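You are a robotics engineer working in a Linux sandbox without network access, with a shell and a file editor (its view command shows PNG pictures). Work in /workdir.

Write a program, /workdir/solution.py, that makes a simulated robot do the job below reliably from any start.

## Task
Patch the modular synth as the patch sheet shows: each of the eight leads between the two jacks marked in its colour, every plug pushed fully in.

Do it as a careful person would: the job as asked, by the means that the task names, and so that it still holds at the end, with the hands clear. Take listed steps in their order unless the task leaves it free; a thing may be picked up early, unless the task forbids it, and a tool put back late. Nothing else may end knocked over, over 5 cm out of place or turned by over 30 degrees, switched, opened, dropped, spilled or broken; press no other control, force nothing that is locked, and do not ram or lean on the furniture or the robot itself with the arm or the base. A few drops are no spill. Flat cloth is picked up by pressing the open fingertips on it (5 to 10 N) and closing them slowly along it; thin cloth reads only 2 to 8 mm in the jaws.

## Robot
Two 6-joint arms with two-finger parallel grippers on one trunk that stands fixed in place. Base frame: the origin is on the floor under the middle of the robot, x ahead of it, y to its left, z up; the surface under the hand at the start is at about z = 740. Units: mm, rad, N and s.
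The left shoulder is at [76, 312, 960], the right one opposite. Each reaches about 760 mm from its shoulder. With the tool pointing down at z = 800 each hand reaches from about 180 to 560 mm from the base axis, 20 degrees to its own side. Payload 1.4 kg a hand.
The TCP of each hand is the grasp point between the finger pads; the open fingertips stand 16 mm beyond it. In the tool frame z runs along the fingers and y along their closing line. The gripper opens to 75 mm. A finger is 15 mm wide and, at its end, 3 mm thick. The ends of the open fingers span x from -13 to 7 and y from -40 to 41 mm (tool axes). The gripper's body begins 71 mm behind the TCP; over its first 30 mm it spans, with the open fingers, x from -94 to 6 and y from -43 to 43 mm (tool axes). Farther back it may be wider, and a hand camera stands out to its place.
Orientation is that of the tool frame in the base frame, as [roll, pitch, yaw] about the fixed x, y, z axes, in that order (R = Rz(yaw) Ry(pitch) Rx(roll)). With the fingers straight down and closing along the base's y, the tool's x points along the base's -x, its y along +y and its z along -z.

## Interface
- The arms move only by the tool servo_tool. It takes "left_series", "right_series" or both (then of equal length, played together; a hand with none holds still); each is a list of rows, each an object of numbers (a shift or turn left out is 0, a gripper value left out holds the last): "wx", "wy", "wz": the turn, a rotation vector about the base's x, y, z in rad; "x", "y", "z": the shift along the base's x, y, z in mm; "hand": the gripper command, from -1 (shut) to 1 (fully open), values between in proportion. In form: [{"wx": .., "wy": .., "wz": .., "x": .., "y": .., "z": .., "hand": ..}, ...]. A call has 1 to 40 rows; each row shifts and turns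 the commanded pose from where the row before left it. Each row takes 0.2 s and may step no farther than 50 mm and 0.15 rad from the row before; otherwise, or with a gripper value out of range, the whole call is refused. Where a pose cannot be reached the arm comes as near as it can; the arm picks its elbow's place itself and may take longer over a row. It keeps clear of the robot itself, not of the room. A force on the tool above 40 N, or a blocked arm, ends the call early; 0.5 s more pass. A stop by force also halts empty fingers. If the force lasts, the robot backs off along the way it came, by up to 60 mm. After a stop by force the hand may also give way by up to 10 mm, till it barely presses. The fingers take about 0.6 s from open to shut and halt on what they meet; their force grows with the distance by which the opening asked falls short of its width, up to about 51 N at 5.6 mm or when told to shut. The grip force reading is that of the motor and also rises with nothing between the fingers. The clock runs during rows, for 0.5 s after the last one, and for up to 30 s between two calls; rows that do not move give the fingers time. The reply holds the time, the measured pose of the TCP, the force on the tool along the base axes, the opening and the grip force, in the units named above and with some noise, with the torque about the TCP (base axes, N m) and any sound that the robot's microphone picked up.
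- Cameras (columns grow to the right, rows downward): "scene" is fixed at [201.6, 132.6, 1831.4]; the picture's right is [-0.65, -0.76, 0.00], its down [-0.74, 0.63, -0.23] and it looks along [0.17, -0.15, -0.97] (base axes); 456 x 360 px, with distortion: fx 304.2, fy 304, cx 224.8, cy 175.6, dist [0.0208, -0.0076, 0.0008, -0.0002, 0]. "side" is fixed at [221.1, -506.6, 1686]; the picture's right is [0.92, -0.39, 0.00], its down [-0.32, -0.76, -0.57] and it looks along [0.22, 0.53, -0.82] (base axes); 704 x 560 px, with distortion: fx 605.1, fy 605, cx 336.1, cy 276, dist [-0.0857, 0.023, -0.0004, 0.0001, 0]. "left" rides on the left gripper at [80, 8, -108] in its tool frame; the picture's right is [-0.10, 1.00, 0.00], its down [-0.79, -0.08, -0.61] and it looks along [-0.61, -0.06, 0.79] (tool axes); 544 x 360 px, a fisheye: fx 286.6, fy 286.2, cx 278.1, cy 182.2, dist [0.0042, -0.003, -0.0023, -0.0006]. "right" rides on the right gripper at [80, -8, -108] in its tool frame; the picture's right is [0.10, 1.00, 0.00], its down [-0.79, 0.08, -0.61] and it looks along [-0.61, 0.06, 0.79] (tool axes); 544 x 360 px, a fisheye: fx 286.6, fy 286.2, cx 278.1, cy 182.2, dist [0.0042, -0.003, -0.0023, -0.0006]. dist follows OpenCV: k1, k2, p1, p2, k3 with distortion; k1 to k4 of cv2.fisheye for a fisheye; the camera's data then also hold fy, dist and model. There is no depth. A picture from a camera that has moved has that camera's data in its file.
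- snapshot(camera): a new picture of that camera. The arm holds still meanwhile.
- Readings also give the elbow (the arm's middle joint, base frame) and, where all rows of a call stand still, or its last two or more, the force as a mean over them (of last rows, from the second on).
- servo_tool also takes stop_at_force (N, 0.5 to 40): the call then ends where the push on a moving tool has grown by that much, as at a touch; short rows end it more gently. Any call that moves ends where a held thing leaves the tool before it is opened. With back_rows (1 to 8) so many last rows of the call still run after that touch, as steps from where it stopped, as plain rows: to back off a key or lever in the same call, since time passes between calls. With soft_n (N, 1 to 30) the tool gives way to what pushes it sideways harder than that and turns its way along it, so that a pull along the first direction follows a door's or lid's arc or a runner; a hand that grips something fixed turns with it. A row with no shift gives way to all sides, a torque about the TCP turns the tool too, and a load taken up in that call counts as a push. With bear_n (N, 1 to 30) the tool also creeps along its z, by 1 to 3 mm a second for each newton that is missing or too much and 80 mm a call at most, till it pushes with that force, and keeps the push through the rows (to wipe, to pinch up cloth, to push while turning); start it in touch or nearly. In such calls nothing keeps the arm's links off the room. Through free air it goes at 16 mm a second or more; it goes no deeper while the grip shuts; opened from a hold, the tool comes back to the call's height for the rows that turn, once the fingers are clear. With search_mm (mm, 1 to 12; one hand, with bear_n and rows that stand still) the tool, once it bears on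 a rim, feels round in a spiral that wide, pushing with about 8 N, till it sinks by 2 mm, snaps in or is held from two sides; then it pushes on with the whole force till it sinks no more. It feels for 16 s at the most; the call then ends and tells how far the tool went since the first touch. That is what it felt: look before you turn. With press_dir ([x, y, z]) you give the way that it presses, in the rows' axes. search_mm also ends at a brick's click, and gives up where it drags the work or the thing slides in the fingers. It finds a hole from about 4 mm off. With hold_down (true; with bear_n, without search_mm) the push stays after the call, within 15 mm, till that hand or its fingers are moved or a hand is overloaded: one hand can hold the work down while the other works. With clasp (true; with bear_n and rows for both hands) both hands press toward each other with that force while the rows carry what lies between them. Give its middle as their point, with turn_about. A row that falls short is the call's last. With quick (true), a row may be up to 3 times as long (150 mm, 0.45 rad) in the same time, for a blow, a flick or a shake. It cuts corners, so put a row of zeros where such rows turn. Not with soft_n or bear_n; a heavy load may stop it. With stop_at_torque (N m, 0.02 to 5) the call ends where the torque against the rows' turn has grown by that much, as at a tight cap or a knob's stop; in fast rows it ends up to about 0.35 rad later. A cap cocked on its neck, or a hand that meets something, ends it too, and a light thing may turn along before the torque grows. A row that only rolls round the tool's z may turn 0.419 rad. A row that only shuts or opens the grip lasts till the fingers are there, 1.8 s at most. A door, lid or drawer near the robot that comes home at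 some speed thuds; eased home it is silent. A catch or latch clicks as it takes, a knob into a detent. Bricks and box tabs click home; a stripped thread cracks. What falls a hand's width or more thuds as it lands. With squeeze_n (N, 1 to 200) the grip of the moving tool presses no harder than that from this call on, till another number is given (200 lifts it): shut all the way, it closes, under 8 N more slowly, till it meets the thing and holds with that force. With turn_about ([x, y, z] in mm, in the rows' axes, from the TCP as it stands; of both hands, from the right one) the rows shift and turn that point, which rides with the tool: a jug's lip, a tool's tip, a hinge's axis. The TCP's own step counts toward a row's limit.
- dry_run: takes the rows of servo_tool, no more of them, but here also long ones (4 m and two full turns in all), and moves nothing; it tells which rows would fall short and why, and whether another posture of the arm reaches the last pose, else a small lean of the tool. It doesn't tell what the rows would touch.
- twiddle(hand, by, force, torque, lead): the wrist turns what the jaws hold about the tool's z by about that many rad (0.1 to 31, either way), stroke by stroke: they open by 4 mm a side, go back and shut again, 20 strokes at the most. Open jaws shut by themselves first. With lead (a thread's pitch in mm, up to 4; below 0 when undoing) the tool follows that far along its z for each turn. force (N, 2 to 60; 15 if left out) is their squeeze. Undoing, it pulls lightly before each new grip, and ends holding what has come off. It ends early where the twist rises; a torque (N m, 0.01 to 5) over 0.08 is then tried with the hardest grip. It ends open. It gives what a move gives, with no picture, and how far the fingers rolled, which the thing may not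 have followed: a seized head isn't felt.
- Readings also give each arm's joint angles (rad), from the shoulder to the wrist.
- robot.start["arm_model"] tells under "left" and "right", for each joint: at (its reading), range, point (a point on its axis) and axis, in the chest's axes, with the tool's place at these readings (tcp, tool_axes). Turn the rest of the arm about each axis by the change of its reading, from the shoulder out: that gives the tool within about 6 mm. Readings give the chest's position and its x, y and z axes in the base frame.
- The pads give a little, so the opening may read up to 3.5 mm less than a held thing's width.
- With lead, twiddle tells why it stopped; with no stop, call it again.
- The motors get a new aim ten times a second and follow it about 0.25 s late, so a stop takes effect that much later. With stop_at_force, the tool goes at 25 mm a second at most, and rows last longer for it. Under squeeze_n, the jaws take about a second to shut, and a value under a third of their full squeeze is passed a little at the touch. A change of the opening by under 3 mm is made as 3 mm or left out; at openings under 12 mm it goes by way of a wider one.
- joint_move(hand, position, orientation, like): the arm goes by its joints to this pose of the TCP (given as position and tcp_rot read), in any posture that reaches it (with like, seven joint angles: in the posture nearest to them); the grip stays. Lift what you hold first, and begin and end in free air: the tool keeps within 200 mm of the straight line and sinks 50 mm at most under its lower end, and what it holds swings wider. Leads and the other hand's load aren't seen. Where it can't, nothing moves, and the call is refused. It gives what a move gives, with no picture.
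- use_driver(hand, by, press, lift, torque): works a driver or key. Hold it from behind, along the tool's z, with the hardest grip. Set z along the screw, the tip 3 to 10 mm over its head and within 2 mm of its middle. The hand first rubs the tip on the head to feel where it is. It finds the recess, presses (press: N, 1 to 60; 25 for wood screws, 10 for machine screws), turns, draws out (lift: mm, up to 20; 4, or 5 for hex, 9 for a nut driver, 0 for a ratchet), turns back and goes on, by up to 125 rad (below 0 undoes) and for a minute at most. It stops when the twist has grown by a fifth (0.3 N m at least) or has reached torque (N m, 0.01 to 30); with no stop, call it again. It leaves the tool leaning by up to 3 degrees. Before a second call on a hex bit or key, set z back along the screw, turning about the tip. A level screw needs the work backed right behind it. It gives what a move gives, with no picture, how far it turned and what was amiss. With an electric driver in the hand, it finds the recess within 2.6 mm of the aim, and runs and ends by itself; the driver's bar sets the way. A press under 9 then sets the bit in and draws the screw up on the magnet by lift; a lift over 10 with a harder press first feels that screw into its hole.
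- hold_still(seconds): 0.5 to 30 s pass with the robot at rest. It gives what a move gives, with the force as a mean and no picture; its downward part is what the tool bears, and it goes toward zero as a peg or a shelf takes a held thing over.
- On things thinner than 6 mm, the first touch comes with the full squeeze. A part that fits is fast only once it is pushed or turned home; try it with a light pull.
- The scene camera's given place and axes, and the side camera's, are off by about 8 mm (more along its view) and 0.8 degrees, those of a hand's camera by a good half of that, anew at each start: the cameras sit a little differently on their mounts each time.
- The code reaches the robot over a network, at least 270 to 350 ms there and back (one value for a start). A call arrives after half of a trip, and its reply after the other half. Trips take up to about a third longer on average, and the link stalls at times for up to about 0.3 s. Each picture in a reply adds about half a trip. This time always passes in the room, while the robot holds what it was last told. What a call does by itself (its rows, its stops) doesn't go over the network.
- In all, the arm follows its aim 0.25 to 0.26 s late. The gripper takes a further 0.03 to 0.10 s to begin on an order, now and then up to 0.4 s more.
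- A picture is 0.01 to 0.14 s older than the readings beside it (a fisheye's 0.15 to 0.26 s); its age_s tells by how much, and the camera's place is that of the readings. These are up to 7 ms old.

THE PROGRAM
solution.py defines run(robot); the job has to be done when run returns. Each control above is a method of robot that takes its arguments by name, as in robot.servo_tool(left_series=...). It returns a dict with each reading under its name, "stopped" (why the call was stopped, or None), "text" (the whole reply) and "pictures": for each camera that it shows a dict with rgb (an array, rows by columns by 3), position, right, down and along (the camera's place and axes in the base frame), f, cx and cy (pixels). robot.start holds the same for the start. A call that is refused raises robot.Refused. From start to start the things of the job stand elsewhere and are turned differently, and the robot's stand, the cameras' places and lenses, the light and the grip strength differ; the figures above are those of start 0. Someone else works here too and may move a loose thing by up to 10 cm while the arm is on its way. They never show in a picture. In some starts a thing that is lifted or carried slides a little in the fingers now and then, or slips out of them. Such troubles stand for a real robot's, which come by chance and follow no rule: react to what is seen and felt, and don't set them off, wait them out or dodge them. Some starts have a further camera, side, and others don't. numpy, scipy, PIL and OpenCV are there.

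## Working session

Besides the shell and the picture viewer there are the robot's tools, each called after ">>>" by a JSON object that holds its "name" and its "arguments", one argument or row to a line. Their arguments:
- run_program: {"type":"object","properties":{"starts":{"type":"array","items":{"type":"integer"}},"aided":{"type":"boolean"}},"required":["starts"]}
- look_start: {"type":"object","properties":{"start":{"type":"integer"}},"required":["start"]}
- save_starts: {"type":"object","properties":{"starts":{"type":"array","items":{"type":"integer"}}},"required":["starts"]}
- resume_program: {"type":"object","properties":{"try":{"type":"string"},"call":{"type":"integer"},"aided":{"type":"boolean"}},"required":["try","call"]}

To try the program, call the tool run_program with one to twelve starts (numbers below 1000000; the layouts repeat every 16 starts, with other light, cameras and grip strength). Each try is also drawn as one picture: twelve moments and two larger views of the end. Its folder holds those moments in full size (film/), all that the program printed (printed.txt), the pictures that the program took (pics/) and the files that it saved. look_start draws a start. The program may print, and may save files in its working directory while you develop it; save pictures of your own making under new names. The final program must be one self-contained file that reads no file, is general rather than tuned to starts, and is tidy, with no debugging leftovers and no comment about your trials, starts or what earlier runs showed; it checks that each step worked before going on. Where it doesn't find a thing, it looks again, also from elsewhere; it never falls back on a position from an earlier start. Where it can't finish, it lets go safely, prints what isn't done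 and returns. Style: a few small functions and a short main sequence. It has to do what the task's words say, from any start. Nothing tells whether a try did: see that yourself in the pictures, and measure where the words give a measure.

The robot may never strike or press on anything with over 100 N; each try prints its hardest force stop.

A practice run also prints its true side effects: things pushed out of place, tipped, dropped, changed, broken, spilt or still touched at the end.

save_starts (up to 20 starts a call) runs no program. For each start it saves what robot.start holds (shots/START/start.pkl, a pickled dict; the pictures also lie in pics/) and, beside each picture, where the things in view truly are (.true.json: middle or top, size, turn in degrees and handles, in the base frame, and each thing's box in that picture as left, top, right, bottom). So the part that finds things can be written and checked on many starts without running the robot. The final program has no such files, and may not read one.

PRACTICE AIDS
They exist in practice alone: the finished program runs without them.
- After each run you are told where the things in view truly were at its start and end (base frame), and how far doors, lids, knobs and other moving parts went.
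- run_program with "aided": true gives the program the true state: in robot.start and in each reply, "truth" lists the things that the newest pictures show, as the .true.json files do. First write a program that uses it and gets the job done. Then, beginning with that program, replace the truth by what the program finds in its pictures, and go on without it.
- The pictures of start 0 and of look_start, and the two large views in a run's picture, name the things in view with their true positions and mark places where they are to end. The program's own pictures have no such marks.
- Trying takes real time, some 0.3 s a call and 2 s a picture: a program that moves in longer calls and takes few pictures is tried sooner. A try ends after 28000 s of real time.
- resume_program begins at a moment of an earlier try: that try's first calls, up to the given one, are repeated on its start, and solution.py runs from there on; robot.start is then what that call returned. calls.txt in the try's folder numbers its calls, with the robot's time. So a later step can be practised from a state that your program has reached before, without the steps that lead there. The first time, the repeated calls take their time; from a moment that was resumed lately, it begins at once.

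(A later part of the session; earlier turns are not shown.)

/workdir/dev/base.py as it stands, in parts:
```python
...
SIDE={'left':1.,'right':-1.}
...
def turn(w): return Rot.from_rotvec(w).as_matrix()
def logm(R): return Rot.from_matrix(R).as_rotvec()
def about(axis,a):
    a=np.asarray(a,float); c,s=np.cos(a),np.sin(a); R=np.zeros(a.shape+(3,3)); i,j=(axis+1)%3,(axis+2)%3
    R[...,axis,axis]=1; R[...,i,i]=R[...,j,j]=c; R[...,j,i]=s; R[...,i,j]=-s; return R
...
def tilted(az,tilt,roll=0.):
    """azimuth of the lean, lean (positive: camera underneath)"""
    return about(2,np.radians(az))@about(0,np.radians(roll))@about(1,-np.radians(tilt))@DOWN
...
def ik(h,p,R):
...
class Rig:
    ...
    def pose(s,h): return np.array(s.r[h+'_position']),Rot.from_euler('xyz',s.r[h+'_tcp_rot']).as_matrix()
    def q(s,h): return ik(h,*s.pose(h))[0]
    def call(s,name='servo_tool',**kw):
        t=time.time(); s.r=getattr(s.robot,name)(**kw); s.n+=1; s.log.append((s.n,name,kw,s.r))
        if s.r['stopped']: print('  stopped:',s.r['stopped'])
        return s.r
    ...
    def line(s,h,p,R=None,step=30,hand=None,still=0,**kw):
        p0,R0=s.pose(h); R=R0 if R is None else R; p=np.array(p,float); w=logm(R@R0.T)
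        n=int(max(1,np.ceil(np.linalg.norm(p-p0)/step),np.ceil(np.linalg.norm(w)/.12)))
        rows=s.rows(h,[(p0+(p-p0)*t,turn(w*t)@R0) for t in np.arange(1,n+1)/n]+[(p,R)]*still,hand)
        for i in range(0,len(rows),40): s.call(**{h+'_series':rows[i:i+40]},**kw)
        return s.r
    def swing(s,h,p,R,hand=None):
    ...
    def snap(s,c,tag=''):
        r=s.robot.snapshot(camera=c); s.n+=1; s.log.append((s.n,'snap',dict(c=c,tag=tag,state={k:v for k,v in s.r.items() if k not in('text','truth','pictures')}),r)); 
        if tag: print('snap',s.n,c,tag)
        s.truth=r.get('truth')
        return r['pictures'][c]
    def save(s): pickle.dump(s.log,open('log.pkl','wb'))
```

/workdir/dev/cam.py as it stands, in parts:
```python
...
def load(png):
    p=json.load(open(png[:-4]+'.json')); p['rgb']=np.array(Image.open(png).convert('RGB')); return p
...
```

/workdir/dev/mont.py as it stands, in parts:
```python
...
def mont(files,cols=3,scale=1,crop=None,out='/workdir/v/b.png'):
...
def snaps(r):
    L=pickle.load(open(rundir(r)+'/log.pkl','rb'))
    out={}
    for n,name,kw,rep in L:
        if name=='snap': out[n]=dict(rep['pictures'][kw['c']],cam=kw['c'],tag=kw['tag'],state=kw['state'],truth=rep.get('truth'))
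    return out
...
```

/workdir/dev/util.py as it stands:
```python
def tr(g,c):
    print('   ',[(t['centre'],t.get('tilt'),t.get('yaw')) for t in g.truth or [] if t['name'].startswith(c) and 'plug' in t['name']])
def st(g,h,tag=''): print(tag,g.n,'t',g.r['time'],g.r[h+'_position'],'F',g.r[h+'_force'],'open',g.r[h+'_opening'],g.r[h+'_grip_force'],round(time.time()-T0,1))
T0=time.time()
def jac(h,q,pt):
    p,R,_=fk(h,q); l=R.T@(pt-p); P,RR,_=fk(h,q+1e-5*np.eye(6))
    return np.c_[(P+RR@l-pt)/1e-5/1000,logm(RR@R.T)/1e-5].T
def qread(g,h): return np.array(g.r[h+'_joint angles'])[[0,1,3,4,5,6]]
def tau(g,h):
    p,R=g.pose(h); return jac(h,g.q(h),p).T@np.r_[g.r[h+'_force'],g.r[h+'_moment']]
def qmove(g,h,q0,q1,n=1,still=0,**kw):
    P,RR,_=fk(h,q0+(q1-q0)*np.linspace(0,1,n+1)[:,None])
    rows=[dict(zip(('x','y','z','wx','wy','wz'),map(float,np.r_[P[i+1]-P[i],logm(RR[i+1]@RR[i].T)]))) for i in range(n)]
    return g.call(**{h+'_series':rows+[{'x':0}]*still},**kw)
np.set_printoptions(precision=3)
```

View /workdir/v/b.png

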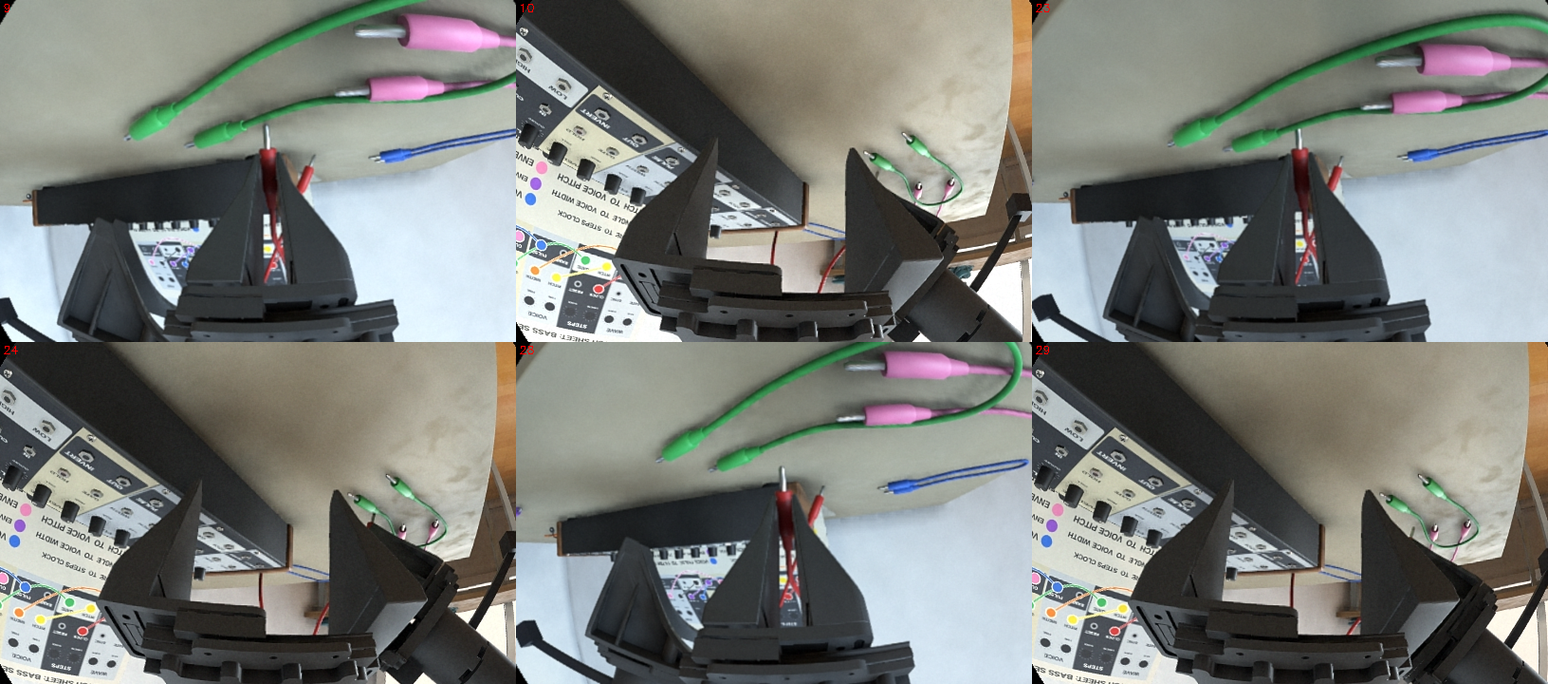

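```bash
cd /workdir; sed -n 20,40p runs/010_start0/calls.txt; cat > dev/e8.py <<'E'
G=np.array([-2,0,11.7])
def run(robot):
    g=Rig(robot); h='left'
    g.call('hold_still',seconds=.5); st(g,h)
    az=-15; e=about(2,np.radians(az))@[1,0,0]; z=np.array([0,0,1.]); L=25.7
    def mv(d,n=2,**k): g.call(left_series=[dict(x=d[0]/n,y=d[1]/n,z=d[2]/n)]*n,**k)
    for sq,dz in((15,5),(8,0),(8,4),(4,0)):
        mv(-dz*z,squeeze_n=sq); st(g,h,'press'); g.snap(h); tr(g,'red')
        for a in range(2):
            mv(-6*e); st(g,h,'arc'); g.snap(h); tr(g,'red')
    g.call(left_series=[{'z':0}]*3,squeeze_n=200); st(g,h,'hard'); g.snap(h); tr(g,'red')
    g.call(left_series=[{'z':10}]*2); st(g,h,'up'); g.snap(h); tr(g,'red')
    g.save()
E
cat dev/base.py dev/util.py dev/e8.py > solution.py
```

```text
20 24.2 s servo_tool
21 24.5 s snapshot
22 25.1 s snapshot
23 26.6 s hold_still
24 27.8 s servo_tool
25 29.3 s servo_tool
26 30.8 s servo_tool
27 31.1 s snapshot
28 36.3 s servo_tool
29 36.7 s snapshot
30 40.0 s servo_tool
31 40.4 s snapshot
32 40.9 s snapshot
33 42.6 s servo_tool
34 43.0 s snapshot
35 44.4 s servo_tool
36 44.8 s snapshot
37 45.3 s snapshot
38 46.8 s servo_tool
39 47.1 s snapshot
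40 47.6 s snapshot
```

>>> {"name": "resume_program", "arguments": {
  "try": "runs/010_start0",
  "call": 34,
  "aided": true
}}

```text
start 0: the program ran to its end; ended at 70 s after 29 calls; force stops 0; side effects: patch red a is still touched; picture: runs/011_start0/film.png
truly, at the start (base frame, mm): red synth lead middle [517.0, 327.0, 742.0]; red patch plug middle [497.0, 227.0, 745.0], turned -174.0 degrees; red patch plug middle [537.0, 226.0, 745.0], turned -9.0 degrees; orange synth lead middle [568.0, -351.0, 743.0]; orange patch plug middle [593.0, -254.0, 745.0], turned 154.0 degrees; orange patch plug middle [628.0, -268.0, 745.0], turned 154.0 degrees; yellow synth lead middle [360.0, -310.0, 743.0]; yellow patch plug middle [340.0, -208.0, 745.0], turned -125.0 degrees; yellow patch plug middle [378.0, -211.0, 745.0], turned -178.0 degrees; green synth lead middle [374.0, 250.0, 744.0]; green patch plug middle [379.0, 148.0, 745.0], turned -155.0 degrees; green patch plug middle [417.0, 160.0, 745.0], turned 19.0 degrees; blue synth lead middle [582.0, 378.0, 742.0]; blue patch plug middle [587.0, 276.0, 745.0], turned 2.0 degrees; blue patch plug middle [626.0, 286.0, 745.0], turned -5.0 degrees; purple synth lead middle [349.0, -211.0, 742.0]
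truly, at the end (base frame, mm): red synth lead middle [480.0, 183.0, 847.0]; red patch plug middle [386.0, 201.0, 772.0], turned 167.0 degrees; red patch plug middle [552.0, 185.0, 760.0], turned -163.0 degrees; orange synth lead middle [568.0, -351.0, 743.0]; orange patch plug middle [593.0, -254.0, 745.0], turned 154.0 degrees; orange patch plug middle [628.0, -268.0, 745.0], turned 154.0 degrees; yellow synth lead middle [360.0, -310.0, 743.0]; yellow patch plug middle [340.0, -208.0, 745.0], turned -125.0 degrees; yellow patch plug middle [378.0, -211.0, 745.0], turned -178.0 degrees; green synth lead middle [361.0, 250.0, 746.0]; green patch plug middle [376.0, 148.0, 745.0], turned -160.0 degrees; green patch plug middle [384.0, 160.0, 745.0], turned -154.0 degrees; blue synth lead middle [582.0, 378.0, 742.0]; blue patch plug middle [587.0, 276.0, 745.0], turned 2.0 degrees; blue patch plug middle [626.0, 286.0, 745.0], turned -5.0 degrees; purple synth lead middle [349.0, -211.0, 742.0]
 1 t 44.5 [422.7, 189.1, 767.9] F [-0.8, 1.4, 4.2] open 8.5 17.4 27.8
press 2 t 45.8 [425.4, 188.6, 766.2] F [-2.4, 0.2, 6.2] open 8.5 17.5 29.3
    [([436.0, 186.0, 761.0], 26, 167.0), ([543.0, 190.0, 760.0], 29, -168.0)]
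arc 4 t 47.6 [422.8, 189.5, 766.4] F [1.8, -0.6, 0.7] open 8.5 17.3 31.7
    [([434.0, 187.0, 761.0], 25, 167.0), ([544.0, 190.0, 760.0], 29, -168.0)]
arc 6 t 49.7 [416.3, 191.5, 766.5] F [1.9, -0.4, -0.5] open 8.5 17.4 34.6
    [([427.0, 189.0, 761.0], 25, 167.0), ([545.0, 189.0, 760.0], 29, -170.0)]
press 8 t 51.5 [416.1, 192.0, 766.5] F [0.8, 0.7, 1.4] open 8.7 10.2 36.6
    [([427.0, 189.0, 761.0], 25, 167.0), ([545.0, 189.0, 760.0], 29, -170.0)]
arc 10 t 53.3 [410.7, 193.0, 766.4] F [1.8, 0.0, 0.1] open 8.7 10.6 39.1
    [([422.0, 191.0, 761.0], 25, 167.0), ([547.0, 188.0, 760.0], 29, -171.0)]
arc 12 t 55.1 [405.1, 194.6, 766.6] F [1.1, -0.1, -0.3] open 8.7 10.9 42.3
    [([416.0, 193.0, 761.0], 25, 167.0), ([548.0, 188.0, 760.0], 29, -171.0)]
press 14 t 56.9 [406.9, 193.8, 764.4] F [-0.6, 0.8, 5.1] open 8.7 10.6 44.9
    [([418.0, 192.0, 760.0], 31, 167.0), ([548.0, 188.0, 760.0], 29, -171.0)]
arc 16 t 58.6 [402.1, 195.8, 764.8] F [1.6, -0.7, 0.8] open 8.7 11.0 47.5
    [([413.0, 194.0, 760.0], 31, 167.0), ([548.0, 188.0, 760.0], 29, -171.0)]
arc 18 t 60.4 [396.3, 197.1, 764.9] F [1.1, -0.1, 0.7] open 8.7 10.8 50.8
    [([408.0, 196.0, 760.0], 31, 167.0), ([550.0, 187.0, 760.0], 29, -169.0)]
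press 20 t 62.2 [395.7, 197.7, 764.4] F [2.3, -0.3, 1.9] open 9.0 6.4 53.5
    [([407.0, 196.0, 760.0], 31, 167.0), ([550.0, 187.0, 760.0], 29, -169.0)]
arc 22 t 64.0 [390.3, 198.9, 764.8] F [1.6, -1.1, 0.5] open 9.0 6.3 56.6
    [([402.0, 197.0, 760.0], 30, 167.0), ([551.0, 186.0, 760.0], 29, -167.0)]
arc 24 t 65.8 [384.4, 200.4, 764.9] F [2.8, -0.7, -0.1] open 9.0 6.0 60.4
    [([396.0, 199.0, 760.0], 30, 167.0), ([552.0, 186.0, 760.0], 29, -164.0)]
hard 26 t 67.8 [383.8, 200.6, 764.9] F [0.5, -0.1, -1.0] open 8.3 50.9 63.6
    [([395.0, 199.0, 760.0], 31, 167.0), ([552.0, 185.0, 760.0], 29, -164.0)]
up 28 t 69.6 [376.2, 203.7, 777.4] F [0.8, -0.5, -1.9] open 8.3 52.0 66.6
    [([386.0, 201.0, 772.0], 33, 167.0), ([552.0, 185.0, 760.0], 29, -163.0)]
```

```bash
cd /workdir; sed -n 46,52p runs/009_start0/calls.txt; cat > dev/e9.py <<'E'
def run(robot):
    g=Rig(robot); h='left'
    g.call('hold_still',seconds=.5); st(g,h); g.snap(h); g.snap('right'); tr(g,'red')
    Kj=np.array([300,300,400,14,14,14.]); tip=np.array([-2,0,11.7])+25.7*np.array([.866,0,.5])
    p0,R0=g.pose(h); q0=g.q(h); Jm=jac(h,q0,p0+R0@tip)
    # the command lies 3.4 mm under the hand; take that as the start
    qc=ik(h,p0+[-2.1,0,-3.4],turn([0,np.radians(.9),0])@R0)[0]
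    for F in (3,6,9,12,15,18,21,24):
        q1=q0+Jm.T@np.r_[0,0,-F,0,0,0]/Kj; qmove(g,h,qc,q1,2,0); qc=q1
        p,R=g.pose(h); print(F,'tip',(p+R@tip-p0-R0@tip).round(1),'rot',np.degrees(logm(R@R0.T)).round(1),'F',g.r[h+'_force'],[l for l in g.r['text'].split('\n') if 'sound' in l or 'hear' in l],end='')
        g.snap('right'); g.snap(h); tr(g,'red')
        if g.r['stopped']: break
    g.save()
E
cat dev/base.py dev/util.py dev/e9.py > solution.py
```

```text
46 53.7 s servo_tool
47 55.1 s servo_tool
48 55.5 s snapshot
49 57.1 s servo_tool
50 57.5 s snapshot
51 58.9 s servo_tool
52 60.4 s servo_tool
```

>>> {"name": "resume_program", "arguments": {
  "try": "runs/009_start0",
  "call": 50,
  "aided": true
}}

```text
start 0: the program ran to its end; ended at 79 s after 27 calls; force stops 0; side effects: patch red a is still touched; picture: runs/012_start0/film.png
truly, at the start (base frame, mm): red synth lead middle [517.0, 327.0, 742.0]; red patch plug middle [497.0, 227.0, 745.0], turned -174.0 degrees; red patch plug middle [537.0, 226.0, 745.0], turned -9.0 degrees; orange synth lead middle [568.0, -351.0, 743.0]; orange patch plug middle [593.0, -254.0, 745.0], turned 154.0 degrees; orange patch plug middle [628.0, -268.0, 745.0], turned 154.0 degrees; yellow synth lead middle [360.0, -310.0, 743.0]; yellow patch plug middle [340.0, -208.0, 745.0], turned -125.0 degrees; yellow patch plug middle [378.0, -211.0, 745.0], turned -178.0 degrees; green synth lead middle [374.0, 250.0, 744.0]; green patch plug middle [379.0, 148.0, 745.0], turned -155.0 degrees; green patch plug middle [417.0, 160.0, 745.0], turned 19.0 degrees; blue synth lead middle [582.0, 378.0, 742.0]; blue patch plug middle [587.0, 276.0, 745.0], turned 2.0 degrees; blue patch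 plug middle [626.0, 286.0, 745.0], turned -5.0 degrees; purple synth lead middle [349.0, -211.0, 742.0]
truly, at the end (base frame, mm): red synth lead middle [582.0, 139.0, 856.0]; red patch plug middle [520.0, 124.0, 806.0], turned 167.0 degrees; red patch plug middle [553.0, 185.0, 761.0], turned -174.0 degrees; orange synth lead middle [568.0, -351.0, 743.0]; orange patch plug middle [593.0, -254.0, 745.0], turned 154.0 degrees; orange patch plug middle [628.0, -268.0, 745.0], turned 154.0 degrees; yellow synth lead middle [360.0, -310.0, 743.0]; yellow patch plug middle [340.0, -208.0, 745.0], turned -125.0 degrees; yellow patch plug middle [378.0, -211.0, 745.0], turned -178.0 degrees; green synth lead middle [374.0, 250.0, 744.0]; green patch plug middle [417.0, 160.0, 745.0], turned 19.0 degrees; blue synth lead middle [582.0, 378.0, 742.0]; blue patch plug middle [587.0, 276.0, 745.0], turned 2.0 degrees; blue patch plug middle [626.0, 286.0, 745.0], turned -5.0 degrees; purple synth lead middle [349.0, -211.0, 742.0]; purple patch plug middle [329.0, -110.0, 745.0], turned -173.0 degrees
 1 t 59.0 [511.3, 124.9, 816.2] F [-2.5, 2.0, 4.5] open 8.3 50.9 39.1
    [([523.0, 124.0, 814.0], 8, 172.0), ([549.0, 185.0, 762.0], 30, -168.0)]
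3 tip [-0.3  0.4 -0.5] rot [ 0.  -0.2 -0. ] F [-0.9, -0.1, 3.4] []    [([523.0, 124.0, 814.0], 7, 172.0), ([549.0, 185.0, 762.0], 30, -169.0)]
6 tip [-1.4 -0.3 -2.3] rot [ 0.1  0.  -0.1] F [0.8, 0.0, 6.3] []    [([523.0, 124.0, 813.0], 7, 172.0), ([550.0, 185.0, 762.0], 30, -169.0)]
9 tip [-1.9  0.5 -3.9] rot [ 0.3  0.4 -0.1] F [-1.4, 0.3, 7.9] []    [([522.0, 124.0, 812.0], 7, 171.0), ([550.0, 185.0, 762.0], 30, -170.0)]
12 tip [-4.6  1.5 -7.2] rot [ 0.6  1.3 -0.4] F [3.5, -1.3, 6.1] []    [([521.0, 124.0, 810.0], 3, 168.0), ([552.0, 185.0, 761.0], 28, -173.0)]
15 tip [ -7.    1.9 -10. ] rot [ 0.7  1.6 -0.4] F [4.3, -1.2, 7.9] []    [([520.0, 124.0, 809.0], 2, 167.0), ([553.0, 185.0, 761.0], 27, -173.0)]
18 tip [ -8.7   3.2 -12.7] rot [ 0.8  2.2 -0.4] F [2.6, 0.2, 11.1] []    [([520.0, 124.0, 808.0], 2, 167.0), ([553.0, 185.0, 761.0], 27, -173.0)]
21 tip [-10.7   3.4 -14.7] rot [ 1.2  2.7 -0.4] F [4.6, -1.0, 12.1] []    [([520.0, 124.0, 807.0], 2, 167.0), ([553.0, 185.0, 761.0], 27, -173.0)]
24 tip [-11.7   3.6 -16.6] rot [ 1.3  3.2 -0.7] F [3.5, 0.1, 15.1] []    [([520.0, 124.0, 806.0], 2, 167.0), ([553.0, 185.0, 761.0], 27, -174.0)]
```

```bash
cd /workdir/dev; python3 -c "
from mont import *
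import numpy as np
S=snaps(12)
A=[np.ascontiguousarray(s['rgb'][85:165,400:490][::-1,::-1]) for n,s in S.items() if s['cam']=='right']
B=[np.ascontiguousarray(s['rgb'][110:190,238:328][::-1,::-1]) for n,s in S.items() if s['cam']=='left']
mont(A[::2]+B[::2],5,3.4)"
```

```text
(no output)
```

View /workdir/v/b.png

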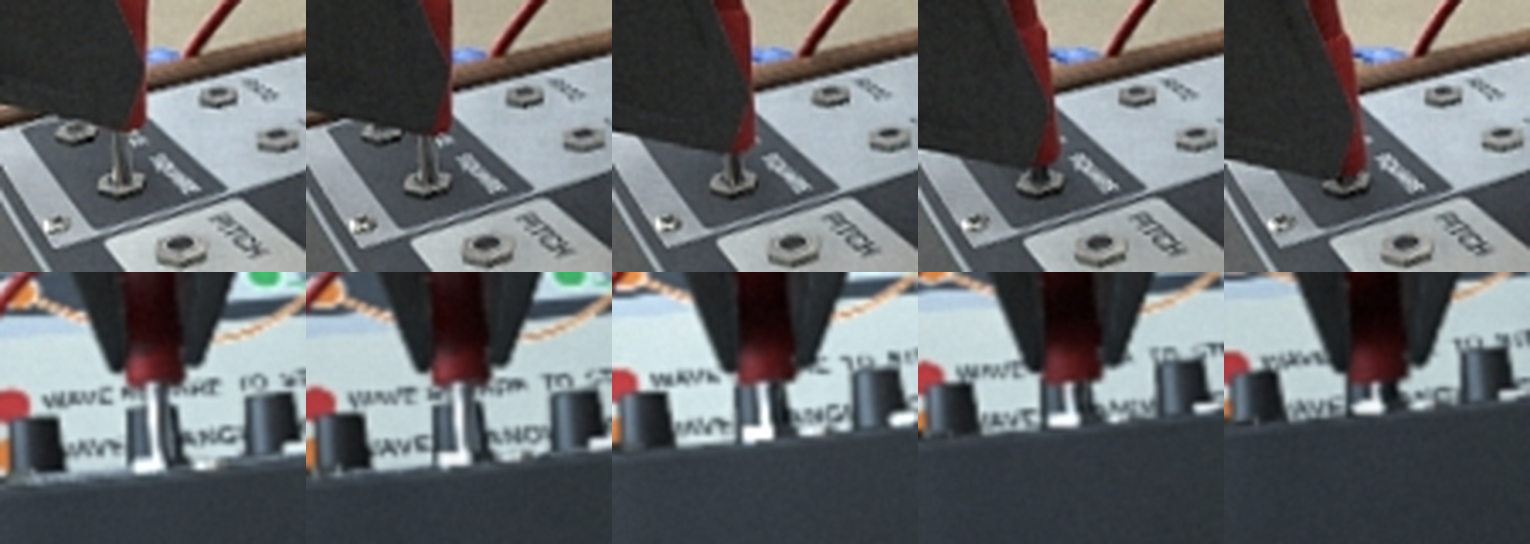

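```bash
cd /workdir; tail -3 runs/012_start0/calls.txt; cat > dev/e10.py <<'E'
def run(robot):
    g=Rig(robot); h='left'
    g.call('hold_still',seconds=.5); st(g,h); print(g.r['text'][-600:])
    Kj=np.array([300,300,400,14,14,14.]); tip=np.array([-2,0,11.7])+25.7*np.array([.866,0,.5])
    p0,R0=g.pose(h); q0=g.q(h); Jm=jac(h,q0,p0+R0@tip)
    qc=q0+Jm.T@np.r_[-3,0,-15,0,0,0]/Kj
    for i in range(1,8):
        q1=qc+Jm.T@np.r_[0,0,-2.5,0,0,0]/Kj+np.linalg.solve(Jm,np.r_[.0012,-.0003,-.0005,0,-.005,0]); qmove(g,h,qc,q1,2,0); qc=q1
        p,R=g.pose(h); print(i,'tip',(p+R@tip-p0-R0@tip).round(1),'rot',np.degrees(logm(R@R0.T)).round(1),'F',g.r[h+'_force'],[k for k in g.r if 'sound' in k],[l for l in g.r['text'].split('\n') if 'sound' in l or 'hear' in l or 'click' in l],end='')
        g.snap('right'); g.snap(h); tr(g,'red')
        if g.r['stopped']: break
    g.save()
E
cat dev/base.py dev/util.py dev/e10.py > solution.py
```

```text
75 77.5 s servo_tool
76 77.9 s snapshot
77 78.4 s snapshot
```

>>> {"name": "resume_program", "arguments": {
  "try": "runs/012_start0",
  "call": 77,
  "aided": true
}}

```text
start 0: the program ran to its end; ended at 97 s after 22 calls; force stops 0; side effects: patch red a is still touched; picture: runs/013_start0/film.png
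truly, at the start (base frame, mm): red synth lead middle [517.0, 327.0, 742.0]; red patch plug middle [497.0, 227.0, 745.0], turned -174.0 degrees; red patch plug middle [537.0, 226.0, 745.0], turned -9.0 degrees; orange synth lead middle [568.0, -351.0, 743.0]; orange patch plug middle [593.0, -254.0, 745.0], turned 154.0 degrees; orange patch plug middle [628.0, -268.0, 745.0], turned 154.0 degrees; yellow synth lead middle [360.0, -310.0, 743.0]; yellow patch plug middle [340.0, -208.0, 745.0], turned -125.0 degrees; yellow patch plug middle [378.0, -211.0, 745.0], turned -178.0 degrees; green synth lead middle [374.0, 250.0, 744.0]; green patch plug middle [379.0, 148.0, 745.0], turned -155.0 degrees; green patch plug middle [417.0, 160.0, 745.0], turned 19.0 degrees; blue synth lead middle [582.0, 378.0, 742.0]; blue patch plug middle [587.0, 276.0, 745.0], turned 2.0 degrees; blue patch plug middle [626.0, 286.0, 745.0], turned -5.0 degrees; purple synth lead middle [349.0, -211.0, 742.0]
truly, at the end (base frame, mm): red synth lead middle [581.0, 139.0, 856.0]; red patch plug middle [520.0, 124.0, 803.0], turned 165.0 degrees; red patch plug middle [554.0, 185.0, 761.0], turned -175.0 degrees; orange synth lead middle [568.0, -351.0, 743.0]; orange patch plug middle [593.0, -254.0, 745.0], turned 154.0 degrees; orange patch plug middle [628.0, -268.0, 745.0], turned 154.0 degrees; yellow synth lead middle [360.0, -310.0, 743.0]; yellow patch plug middle [340.0, -208.0, 745.0], turned -125.0 degrees; yellow patch plug middle [378.0, -211.0, 745.0], turned -178.0 degrees; green synth lead middle [374.0, 250.0, 744.0]; green patch plug middle [417.0, 160.0, 745.0], turned 19.0 degrees; blue synth lead middle [582.0, 378.0, 742.0]; blue patch plug middle [587.0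, 276.0, 745.0], turned 2.0 degrees; blue patch plug middle [626.0, 286.0, 745.0], turned -5.0 degrees; purple synth lead middle [349.0, -211.0, 742.0]; purple patch plug middle [329.0, -110.0, 745.0], turned -173.0 degrees
 1 t 79.9 [501.0, 128.1, 799.9] F [3.9, -0.4, 15.3] open 8.5 50.9 32.3
: [-0.1, -0.34, -0.01]
left_opening: 8.5
left_grip_force: 50.9
left_joint angles: [0.454, 0.583, 0.0, 2.234, -0.654, 1.852, 0.164]
left_elbow: [207.9, 227.2, 1180.0]
right_position: [573.6, 34.8, 837.3]
right_tcp_rot: [3.14, 0.661, -2.702]
right_force: [0.7, -0.2, 0.6]
right_mean force: [0.22, 0.2, 0.15]
right_moment: [-0.01, 0.03, 0.01]
right_opening: 75.0
right_grip_force: 0.0
right_joint angles: [0.595, 1.066, 0.0, 0.878, 0.541, 1.663, 0.122]
right_elbow: [267.9, -159.0, 1087.8]
chest position: [-0.1, -0.1, 960.1]
chest axes: [[1.0, 0.0, 0.0002], [0.0, 1.0, 0.0001], [-0.0002, -0.0001, 1.0]]
1 tip [-0.9  0.1 -3. ] rot [ 0.   0.1 -0.1] F [6.8, -2.6, 15.2] [] ['heard: snap']    [([520.0, 124.0, 803.0], 2, 166.0), ([553.0, 185.0, 761.0], 27, -174.0)]
2 tip [-2.6  0.2 -7.6] rot [ 0.3  0.6 -0.1] F [4.6, -0.9, 19.9] [] []    [([520.0, 124.0, 803.0], 2, 167.0), ([554.0, 185.0, 761.0], 27, -174.0)]
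3 tip [-2.6  2.4 -9.7] rot [0.6 0.8 0.2] F [1.2, -0.8, 24.9] [] []    [([520.0, 124.0, 803.0], 2, 167.0), ([554.0, 185.0, 761.0], 27, -174.0)]
4 tip [ -2.6   2.4 -11. ] rot [0.7 0.9 0.2] F [-4.3, 1.2, 30.0] [] []    [([520.0, 124.0, 803.0], 2, 166.0), ([554.0, 185.0, 761.0], 27, -175.0)]
5 tip [ 8.4 -1.3  3.6] rot [-0.8 -2.5  0.9] F [-2.6, 0.7, 6.1] [] []    [([520.0, 124.0, 803.0], 2, 166.0), ([554.0, 185.0, 761.0], 27, -175.0)]
6 tip [ 6.6 -2.5  3. ] rot [-0.9 -2.5  0.5] F [0.9, 0.4, 5.7] [] []    [([520.0, 124.0, 803.0], 1, 166.0), ([554.0, 185.0, 761.0], 27, -175.0)]
7 tip [ 4.6 -2.1  2.2] rot [-1.1 -2.   0.2] F [5.3, -1.4, 2.3] [] []    [([520.0, 124.0, 803.0], 1, 165.0), ([554.0, 185.0, 761.0], 27, -175.0)]
```

```bash
cd /workdir; python3 - <<'E'
import pickle
L=pickle.load(open('runs/013_start0/log.pkl','rb'))
for n,name,kw,r in L:
    if n in (2,11,14): print(n,r['text'][-420:],'\n',[k for k in r],'\n')
E
cat > dev/e11.py <<'E'
def run(robot):
    g=Rig(robot); h='left'
    g.call('hold_still',seconds=.5); st(g,h)
    Kj=np.array([300,300,400,14,14,14.]); tip=np.array([-2,0,11.7])+25.7*np.array([.866,0,.5])
    p0,R0=g.pose(h); q0=g.q(h); Jm=jac(h,q0,p0+R0@tip)
    qc=q0+Jm.T@np.r_[-4,1,-16,0,0,0]/Kj
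    q1=ik(h,p0+[9,-2,9],turn([0,-.04,0])@R0)[0]
    qmove(g,h,qc,q1,3,0); st(g,h,'relaxed'); g.snap(h); tr(g,'red')
    g.call(left_series=[{'hand':-.45}]); st(g,h,'open'); g.snap(h); tr(g,'red')
    p,R=g.pose(h); g.line(h,p+[-60,0,30],R); g.snap(h); g.snap('right'); tr(g,'red')
    g.line('right',g.pose('right')[0]+[-60,-60,60]); g.snap('right')
    g.swing(h,[440,170,900],tilted(-15,25)); g.snap(h); g.snap('side'); tr(g,'red'); print([t for t in g.truth if 'red s' in t['name']])
    g.save()
E
cat dev/base.py dev/util.py dev/e11.py > solution.py
```

```text
2 .14, 0.661, -2.702]
right_force: [-0.1, -0.1, 0.2]
right_moment: [-0.01, 0.06, 0.02]
right_opening: 75.0
right_grip_force: 0.0
right_joint angles: [0.595, 1.066, 0.0, 0.878, 0.541, 1.663, 0.122]
right_elbow: [267.9, -159.0, 1087.8]
left joints allow a turn about the tool's z of: [2.269, -1.92]
chest position: [-0.1, -0.1, 960.1]
chest axes: [[1.0, 0.0, 0.0001], [0.0, 1.0, 0.0001], [-0.0001, -0.0001, 1.0]]
heard: snap 
 ['stopped', 'text', 'time', 'left_position', 'left_tcp_rot', 'left_force', 'left_moment', 'left_opening', 'left_grip_force', 'left_joint angles', 'left_elbow', 'right_position', 'right_tcp_rot', 'right_force', 'right_moment', 'right_opening', 'right_grip_force', 'right_joint angles', 'right_elbow', "left joints allow a turn about the tool's z of", 'chest position', 'chest axes', 'heard', 'truth', 'pictures'] 

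11 ht_tcp_rot: [3.14, 0.661, -2.702]
right_force: [-0.2, 0.5, -0.1]
right_moment: [0.0, 0.02, 0.02]
right_opening: 75.0
right_grip_force: 0.2
right_joint angles: [0.595, 1.066, 0.0, 0.878, 0.541, 1.663, 0.122]
right_elbow: [267.9, -159.0, 1087.8]
left joints allow a turn about the tool's z of: [2.269, -1.92]
chest position: [-0.5, -0.1, 960.1]
chest axes: [[1.0, 0.0, 0.0006], [0.0, 1.0, 0.0001], [-0.0006, -0.0001, 1.0]] 
 ['stopped', 'text', 'time', 'left_position', 'left_tcp_rot', 'left_force', 'left_moment', 'left_opening', 'left_grip_force', 'left_joint angles', 'left_elbow', 'right_position', 'right_tcp_rot', 'right_force', 'right_moment', 'right_opening', 'right_grip_force', 'right_joint angles', 'right_elbow', "left joints allow a turn about the tool's z of", 'chest position', 'chest axes', 'truth', 'pictures'] 

14 7.3]
right_tcp_rot: [3.14, 0.661, -2.702]
right_force: [0.4, 0.4, -0.7]
right_moment: [-0.02, 0.0, 0.0]
right_opening: 75.0
right_grip_force: 0.0
right_joint angles: [0.595, 1.066, 0.0, 0.878, 0.541, 1.663, 0.122]
right_elbow: [267.9, -159.0, 1087.8]
left joints allow a turn about the tool's z of: [2.269, -1.92]
chest position: [-0.2, -0.0, 960.1]
chest axes: [[1.0, 0.0, 0.0002], [0.0, 1.0, 0.0], [-0.0002, 0.0, 1.0]] 
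 ['stopped', 'text', 'time', 'left_position', 'left_tcp_rot', 'left_force', 'left_moment', 'left_opening', 'left_grip_force', 'left_joint angles', 'left_elbow', 'right_position', 'right_tcp_rot', 'right_force', 'right_moment', 'right_opening', 'right_grip_force', 'right_joint angles', 'right_elbow', "left joints allow a turn about the tool's z of", 'chest position', 'chest axes', 'truth', 'pictures'] 
```

>>> {"name": "resume_program", "arguments": {
  "try": "runs/013_start0",
  "call": 81,
  "aided": true
}}

```text
start 0: the program ran to its end; ended at 95 s after 13 calls; force stops 0; side effects: none; picture: runs/014_start0/film.png
truly, at the start (base frame, mm): red synth lead middle [517.0, 327.0, 742.0]; red patch plug middle [497.0, 227.0, 745.0], turned -174.0 degrees; red patch plug middle [537.0, 226.0, 745.0], turned -9.0 degrees; orange synth lead middle [568.0, -351.0, 743.0]; orange patch plug middle [593.0, -254.0, 745.0], turned 154.0 degrees; orange patch plug middle [628.0, -268.0, 745.0], turned 154.0 degrees; yellow synth lead middle [360.0, -310.0, 743.0]; yellow patch plug middle [340.0, -208.0, 745.0], turned -125.0 degrees; yellow patch plug middle [378.0, -211.0, 745.0], turned -178.0 degrees; green synth lead middle [374.0, 250.0, 744.0]; green patch plug middle [379.0, 148.0, 745.0], turned -155.0 degrees; green patch plug middle [417.0, 160.0, 745.0], turned 19.0 degrees; blue synth lead middle [582.0, 378.0, 742.0]; blue patch plug middle [587.0, 276.0, 745.0], turned 2.0 degrees; blue patch plug middle [626.0, 286.0, 745.0], turned -5.0 degrees; purple synth lead middle [349.0, -211.0, 742.0]
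truly, at the end (base frame, mm): red synth lead middle [581.0, 139.0, 856.0]; red patch plug middle [520.0, 124.0, 803.0], turned 166.0 degrees; red patch plug middle [553.0, 185.0, 761.0], turned -174.0 degrees; orange synth lead middle [568.0, -351.0, 743.0]; orange patch plug middle [593.0, -254.0, 745.0], turned 154.0 degrees; orange patch plug middle [628.0, -268.0, 745.0], turned 154.0 degrees; yellow synth lead middle [360.0, -310.0, 743.0]; yellow patch plug middle [340.0, -208.0, 745.0], turned -125.0 degrees; yellow patch plug middle [378.0, -211.0, 745.0], turned -178.0 degrees; green synth lead middle [374.0, 250.0, 744.0]; green patch plug middle [379.0, 148.0, 745.0], turned -155.0 degrees; green patch plug middle [417.0, 160.0, 745.0], turned 19.0 degrees; blue synth lead middle [582.0, 378.0, 742.0]; blue patch plug middle [587.0, 276.0, 745.0], turned 2.0 degrees; blue patch plug middle [626.0, 286.0, 745.0], turned -5.0 degrees; purple synth lead middle [349.0, -211.0, 742.0]
 1 t 83.6 [500.1, 128.0, 796.7] F [6.8, -1.4, 16.3] open 8.5 50.9 7.7
relaxed 2 t 85.1 [506.8, 125.9, 806.2] F [6.6, -2.3, -6.5] open 8.5 51.0 9.7
    [([520.0, 124.0, 803.0], 2, 166.0), ([553.0, 185.0, 761.0], 27, -174.0)]
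open 4 t 86.9 [503.8, 128.6, 803.7] F [0.4, -0.3, -0.1] open 20.5 0.1 12.1
    [([520.0, 124.0, 803.0], 1, 166.0), ([553.0, 185.0, 761.0], 27, -174.0)]
    [([520.0, 124.0, 803.0], 1, 166.0), ([553.0, 185.0, 761.0], 27, -174.0)]
    [([520.0, 124.0, 803.0], 1, 166.0), ([553.0, 185.0, 761.0], 27, -174.0)]
[{'name': 'red synth lead', 'centre': [581.0, 139.0, 856.0], 'corners': [[623.0, 115.0, 881.0], [624.0, 139.0, 896.0], [559.0, 176.0, 782.0], [519.0, 124.0, 827.0]], 'top_z': 896.0}]
```

```bash
cd /workdir/dev; python3 mont.py 14 7,8,10,12,13 3 0.95
```

```text
(no output)
```

View /workdir/v/b.png

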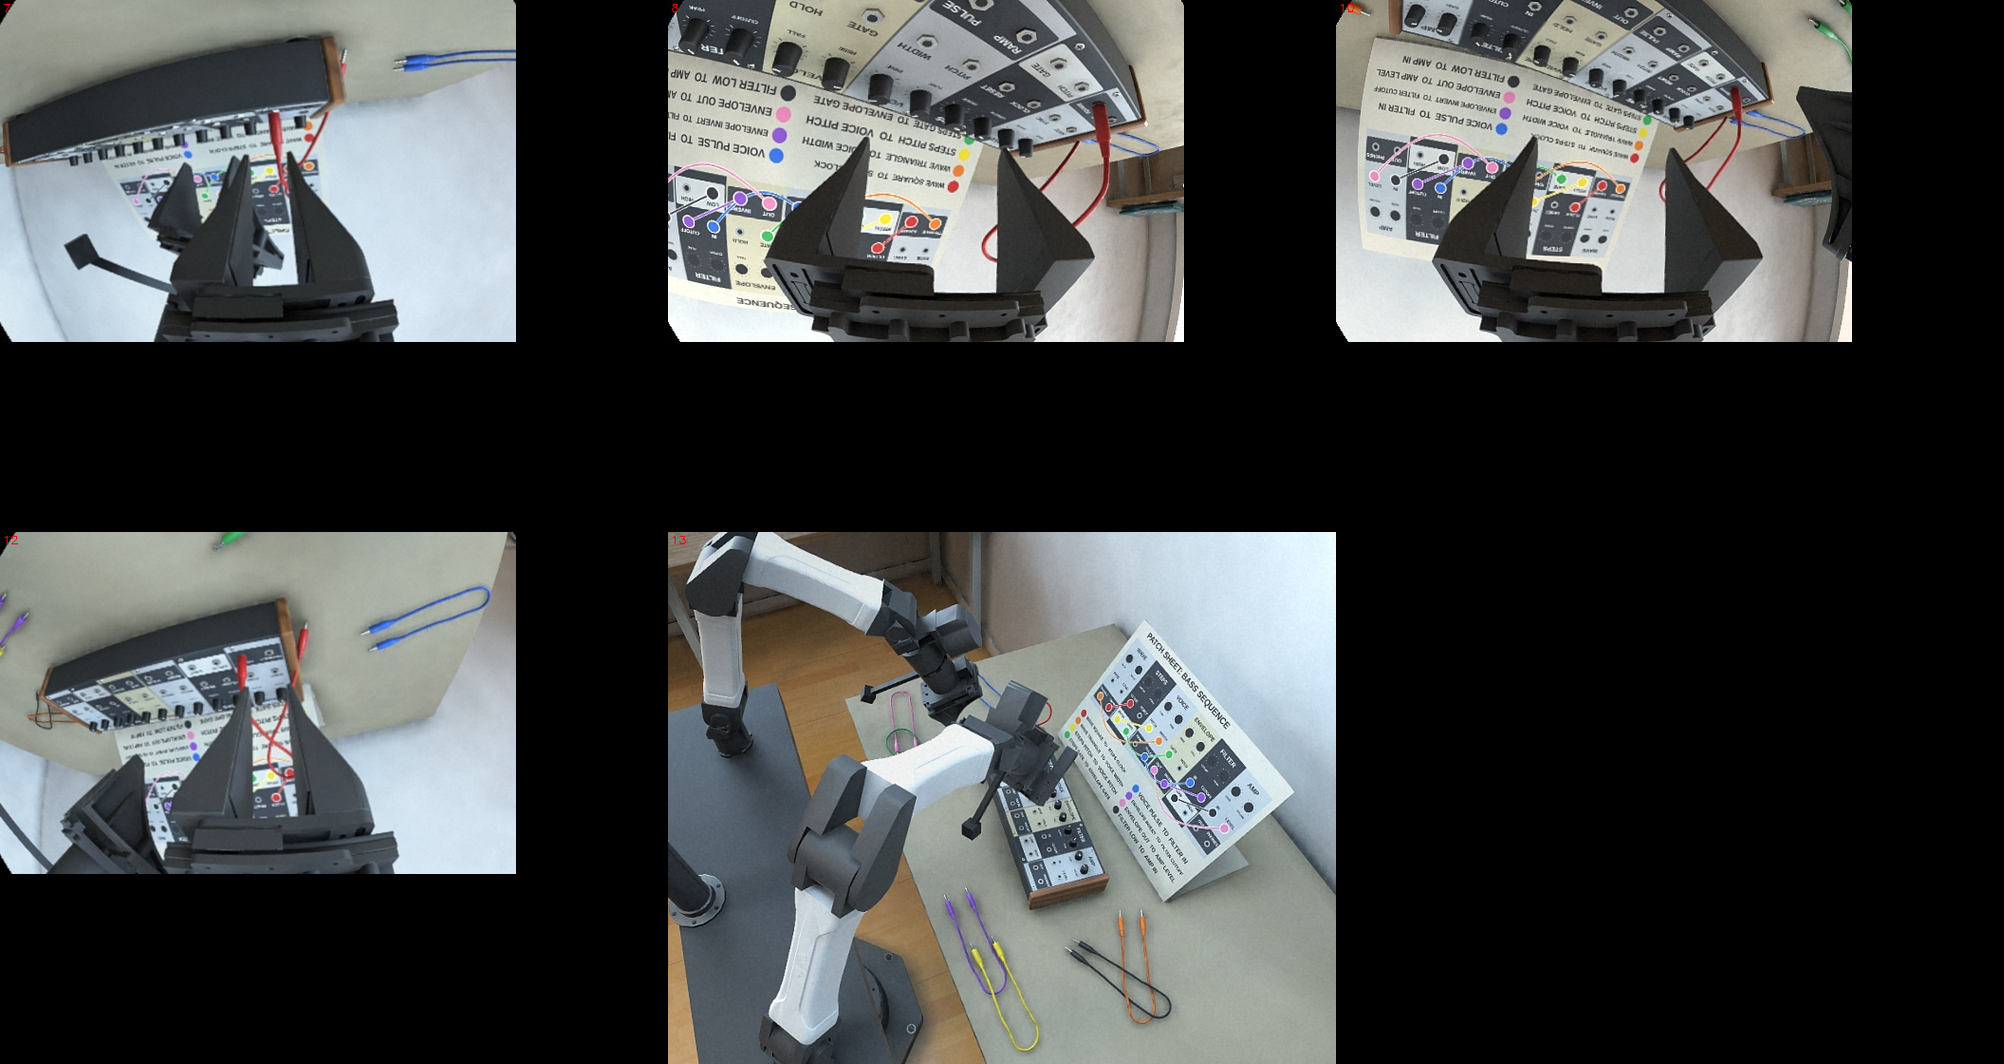

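```bash
cd /workdir; python3 - <<'E'
import pickle
L=pickle.load(open('runs/013_start0/log.pkl','rb'))
for n,name,kw,r in L:
    if n in (11,14): print(n,r['text'][:420].replace('\n',' | '),'\n',kw)
E
cat > dev/e12.py <<'E'
def run(robot):
    g=Rig(robot)
    for h in SIDE:
        s=SIDE[h]
        g.swing(h,[380,330*s,930],tilted(0,8),75); g.snap(h,'V1')
        g.swing(h,[480,330*s,950],tilted(0,32),0); g.snap(h,'V2')
        g.swing(h,[470,100*s,920],tilted(-20*s,22),0); g.snap(h,'V3')
        g.swing(h,[540,60*s,950],tilted(-10*s,58),0); g.snap(h,'V4')
        g.swing(h,[400,200*s,850],tilted(-10*s,10),30); g.snap(h,'V5')
        g.swing(h,[300,420*s,950],tilted(0,0),30)
    print('real',time.time()-T0, time.time())
    g.save()
E
cat dev/base.py dev/util.py dev/e12.py > solution.py
```

```text
11 time: 88.2 | left_position: [498.9, 130.1, 789.1] | left_tcp_rot: [3.091, 0.988, 2.972] | left_force: [-4.3, 1.2, 30.0] | left_moment: [-0.25, -0.45, -0.04] | left_opening: 8.5 | left_grip_force: 51.0 | left_joint angles: [0.456, 0.611, 0.0, 2.231, -0.66, 1.861, 0.164] | left_elbow: [213.9, 223.8, 1176.0] | right_position: [573.6, 34.8, 837.2] | right_tcp_rot: [3.14, 0.661, -2.702] | right_force: [-0.2, 0.5, -0.1] | right_moment: [0.0, 0.02 
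 {'left_series': [{'x': -3.4814711952260495, 'y': 1.4378698409180117, 'z': -3.0254709589523827, 'wx': 0.006714984775181977, 'wy': 0.015338704300966555, 'wz': -0.001553947658400483}, {'x': -3.512002103532268, 'y': 1.4538577565803052, 'z': -2.964173883709009, 'wx': 0.006695253281198264, 'wy': 0.015347305891538003, 'wz': -0.001541589126592588}]}
14 time: 91.0 | left_position: [508.1, 127.1, 803.0] | left_tcp_rot: [3.124, 1.051, 3.012] | left_force: [-2.6, 0.7, 6.1] | left_moment: [-0.09, -0.13, 0.06] | left_opening: 8.3 | left_grip_force: 51.1 | left_joint angles: [0.456, 0.6, 0.0, 2.236, -0.717, 1.871, 0.168] | left_elbow: [211.9, 224.9, 1178.0] | right_position: [573.6, 34.9, 837.3] | right_tcp_rot: [3.14, 0.661, -2.702] | right_force: [0.4, 0.4, -0.7] | right_moment: [-0.02, 0.0, 0 
 {'left_series': [{'x': -3.5416211015242993, 'y': 1.4694105229819456, 'z': -2.9023811421084247, 'wx': 0.006675706073052787, 'wy': 0.015355822285520003, 'wz': -0.0015288446771004242}, {'x': -3.5703212938265665, 'y': 1.48452420676864, 'z': -2.840109540831236, 'wx': 0.006656348827149766, 'wy': 0.015364250608362436, 'wz': -0.0015157176366869952}]}
```

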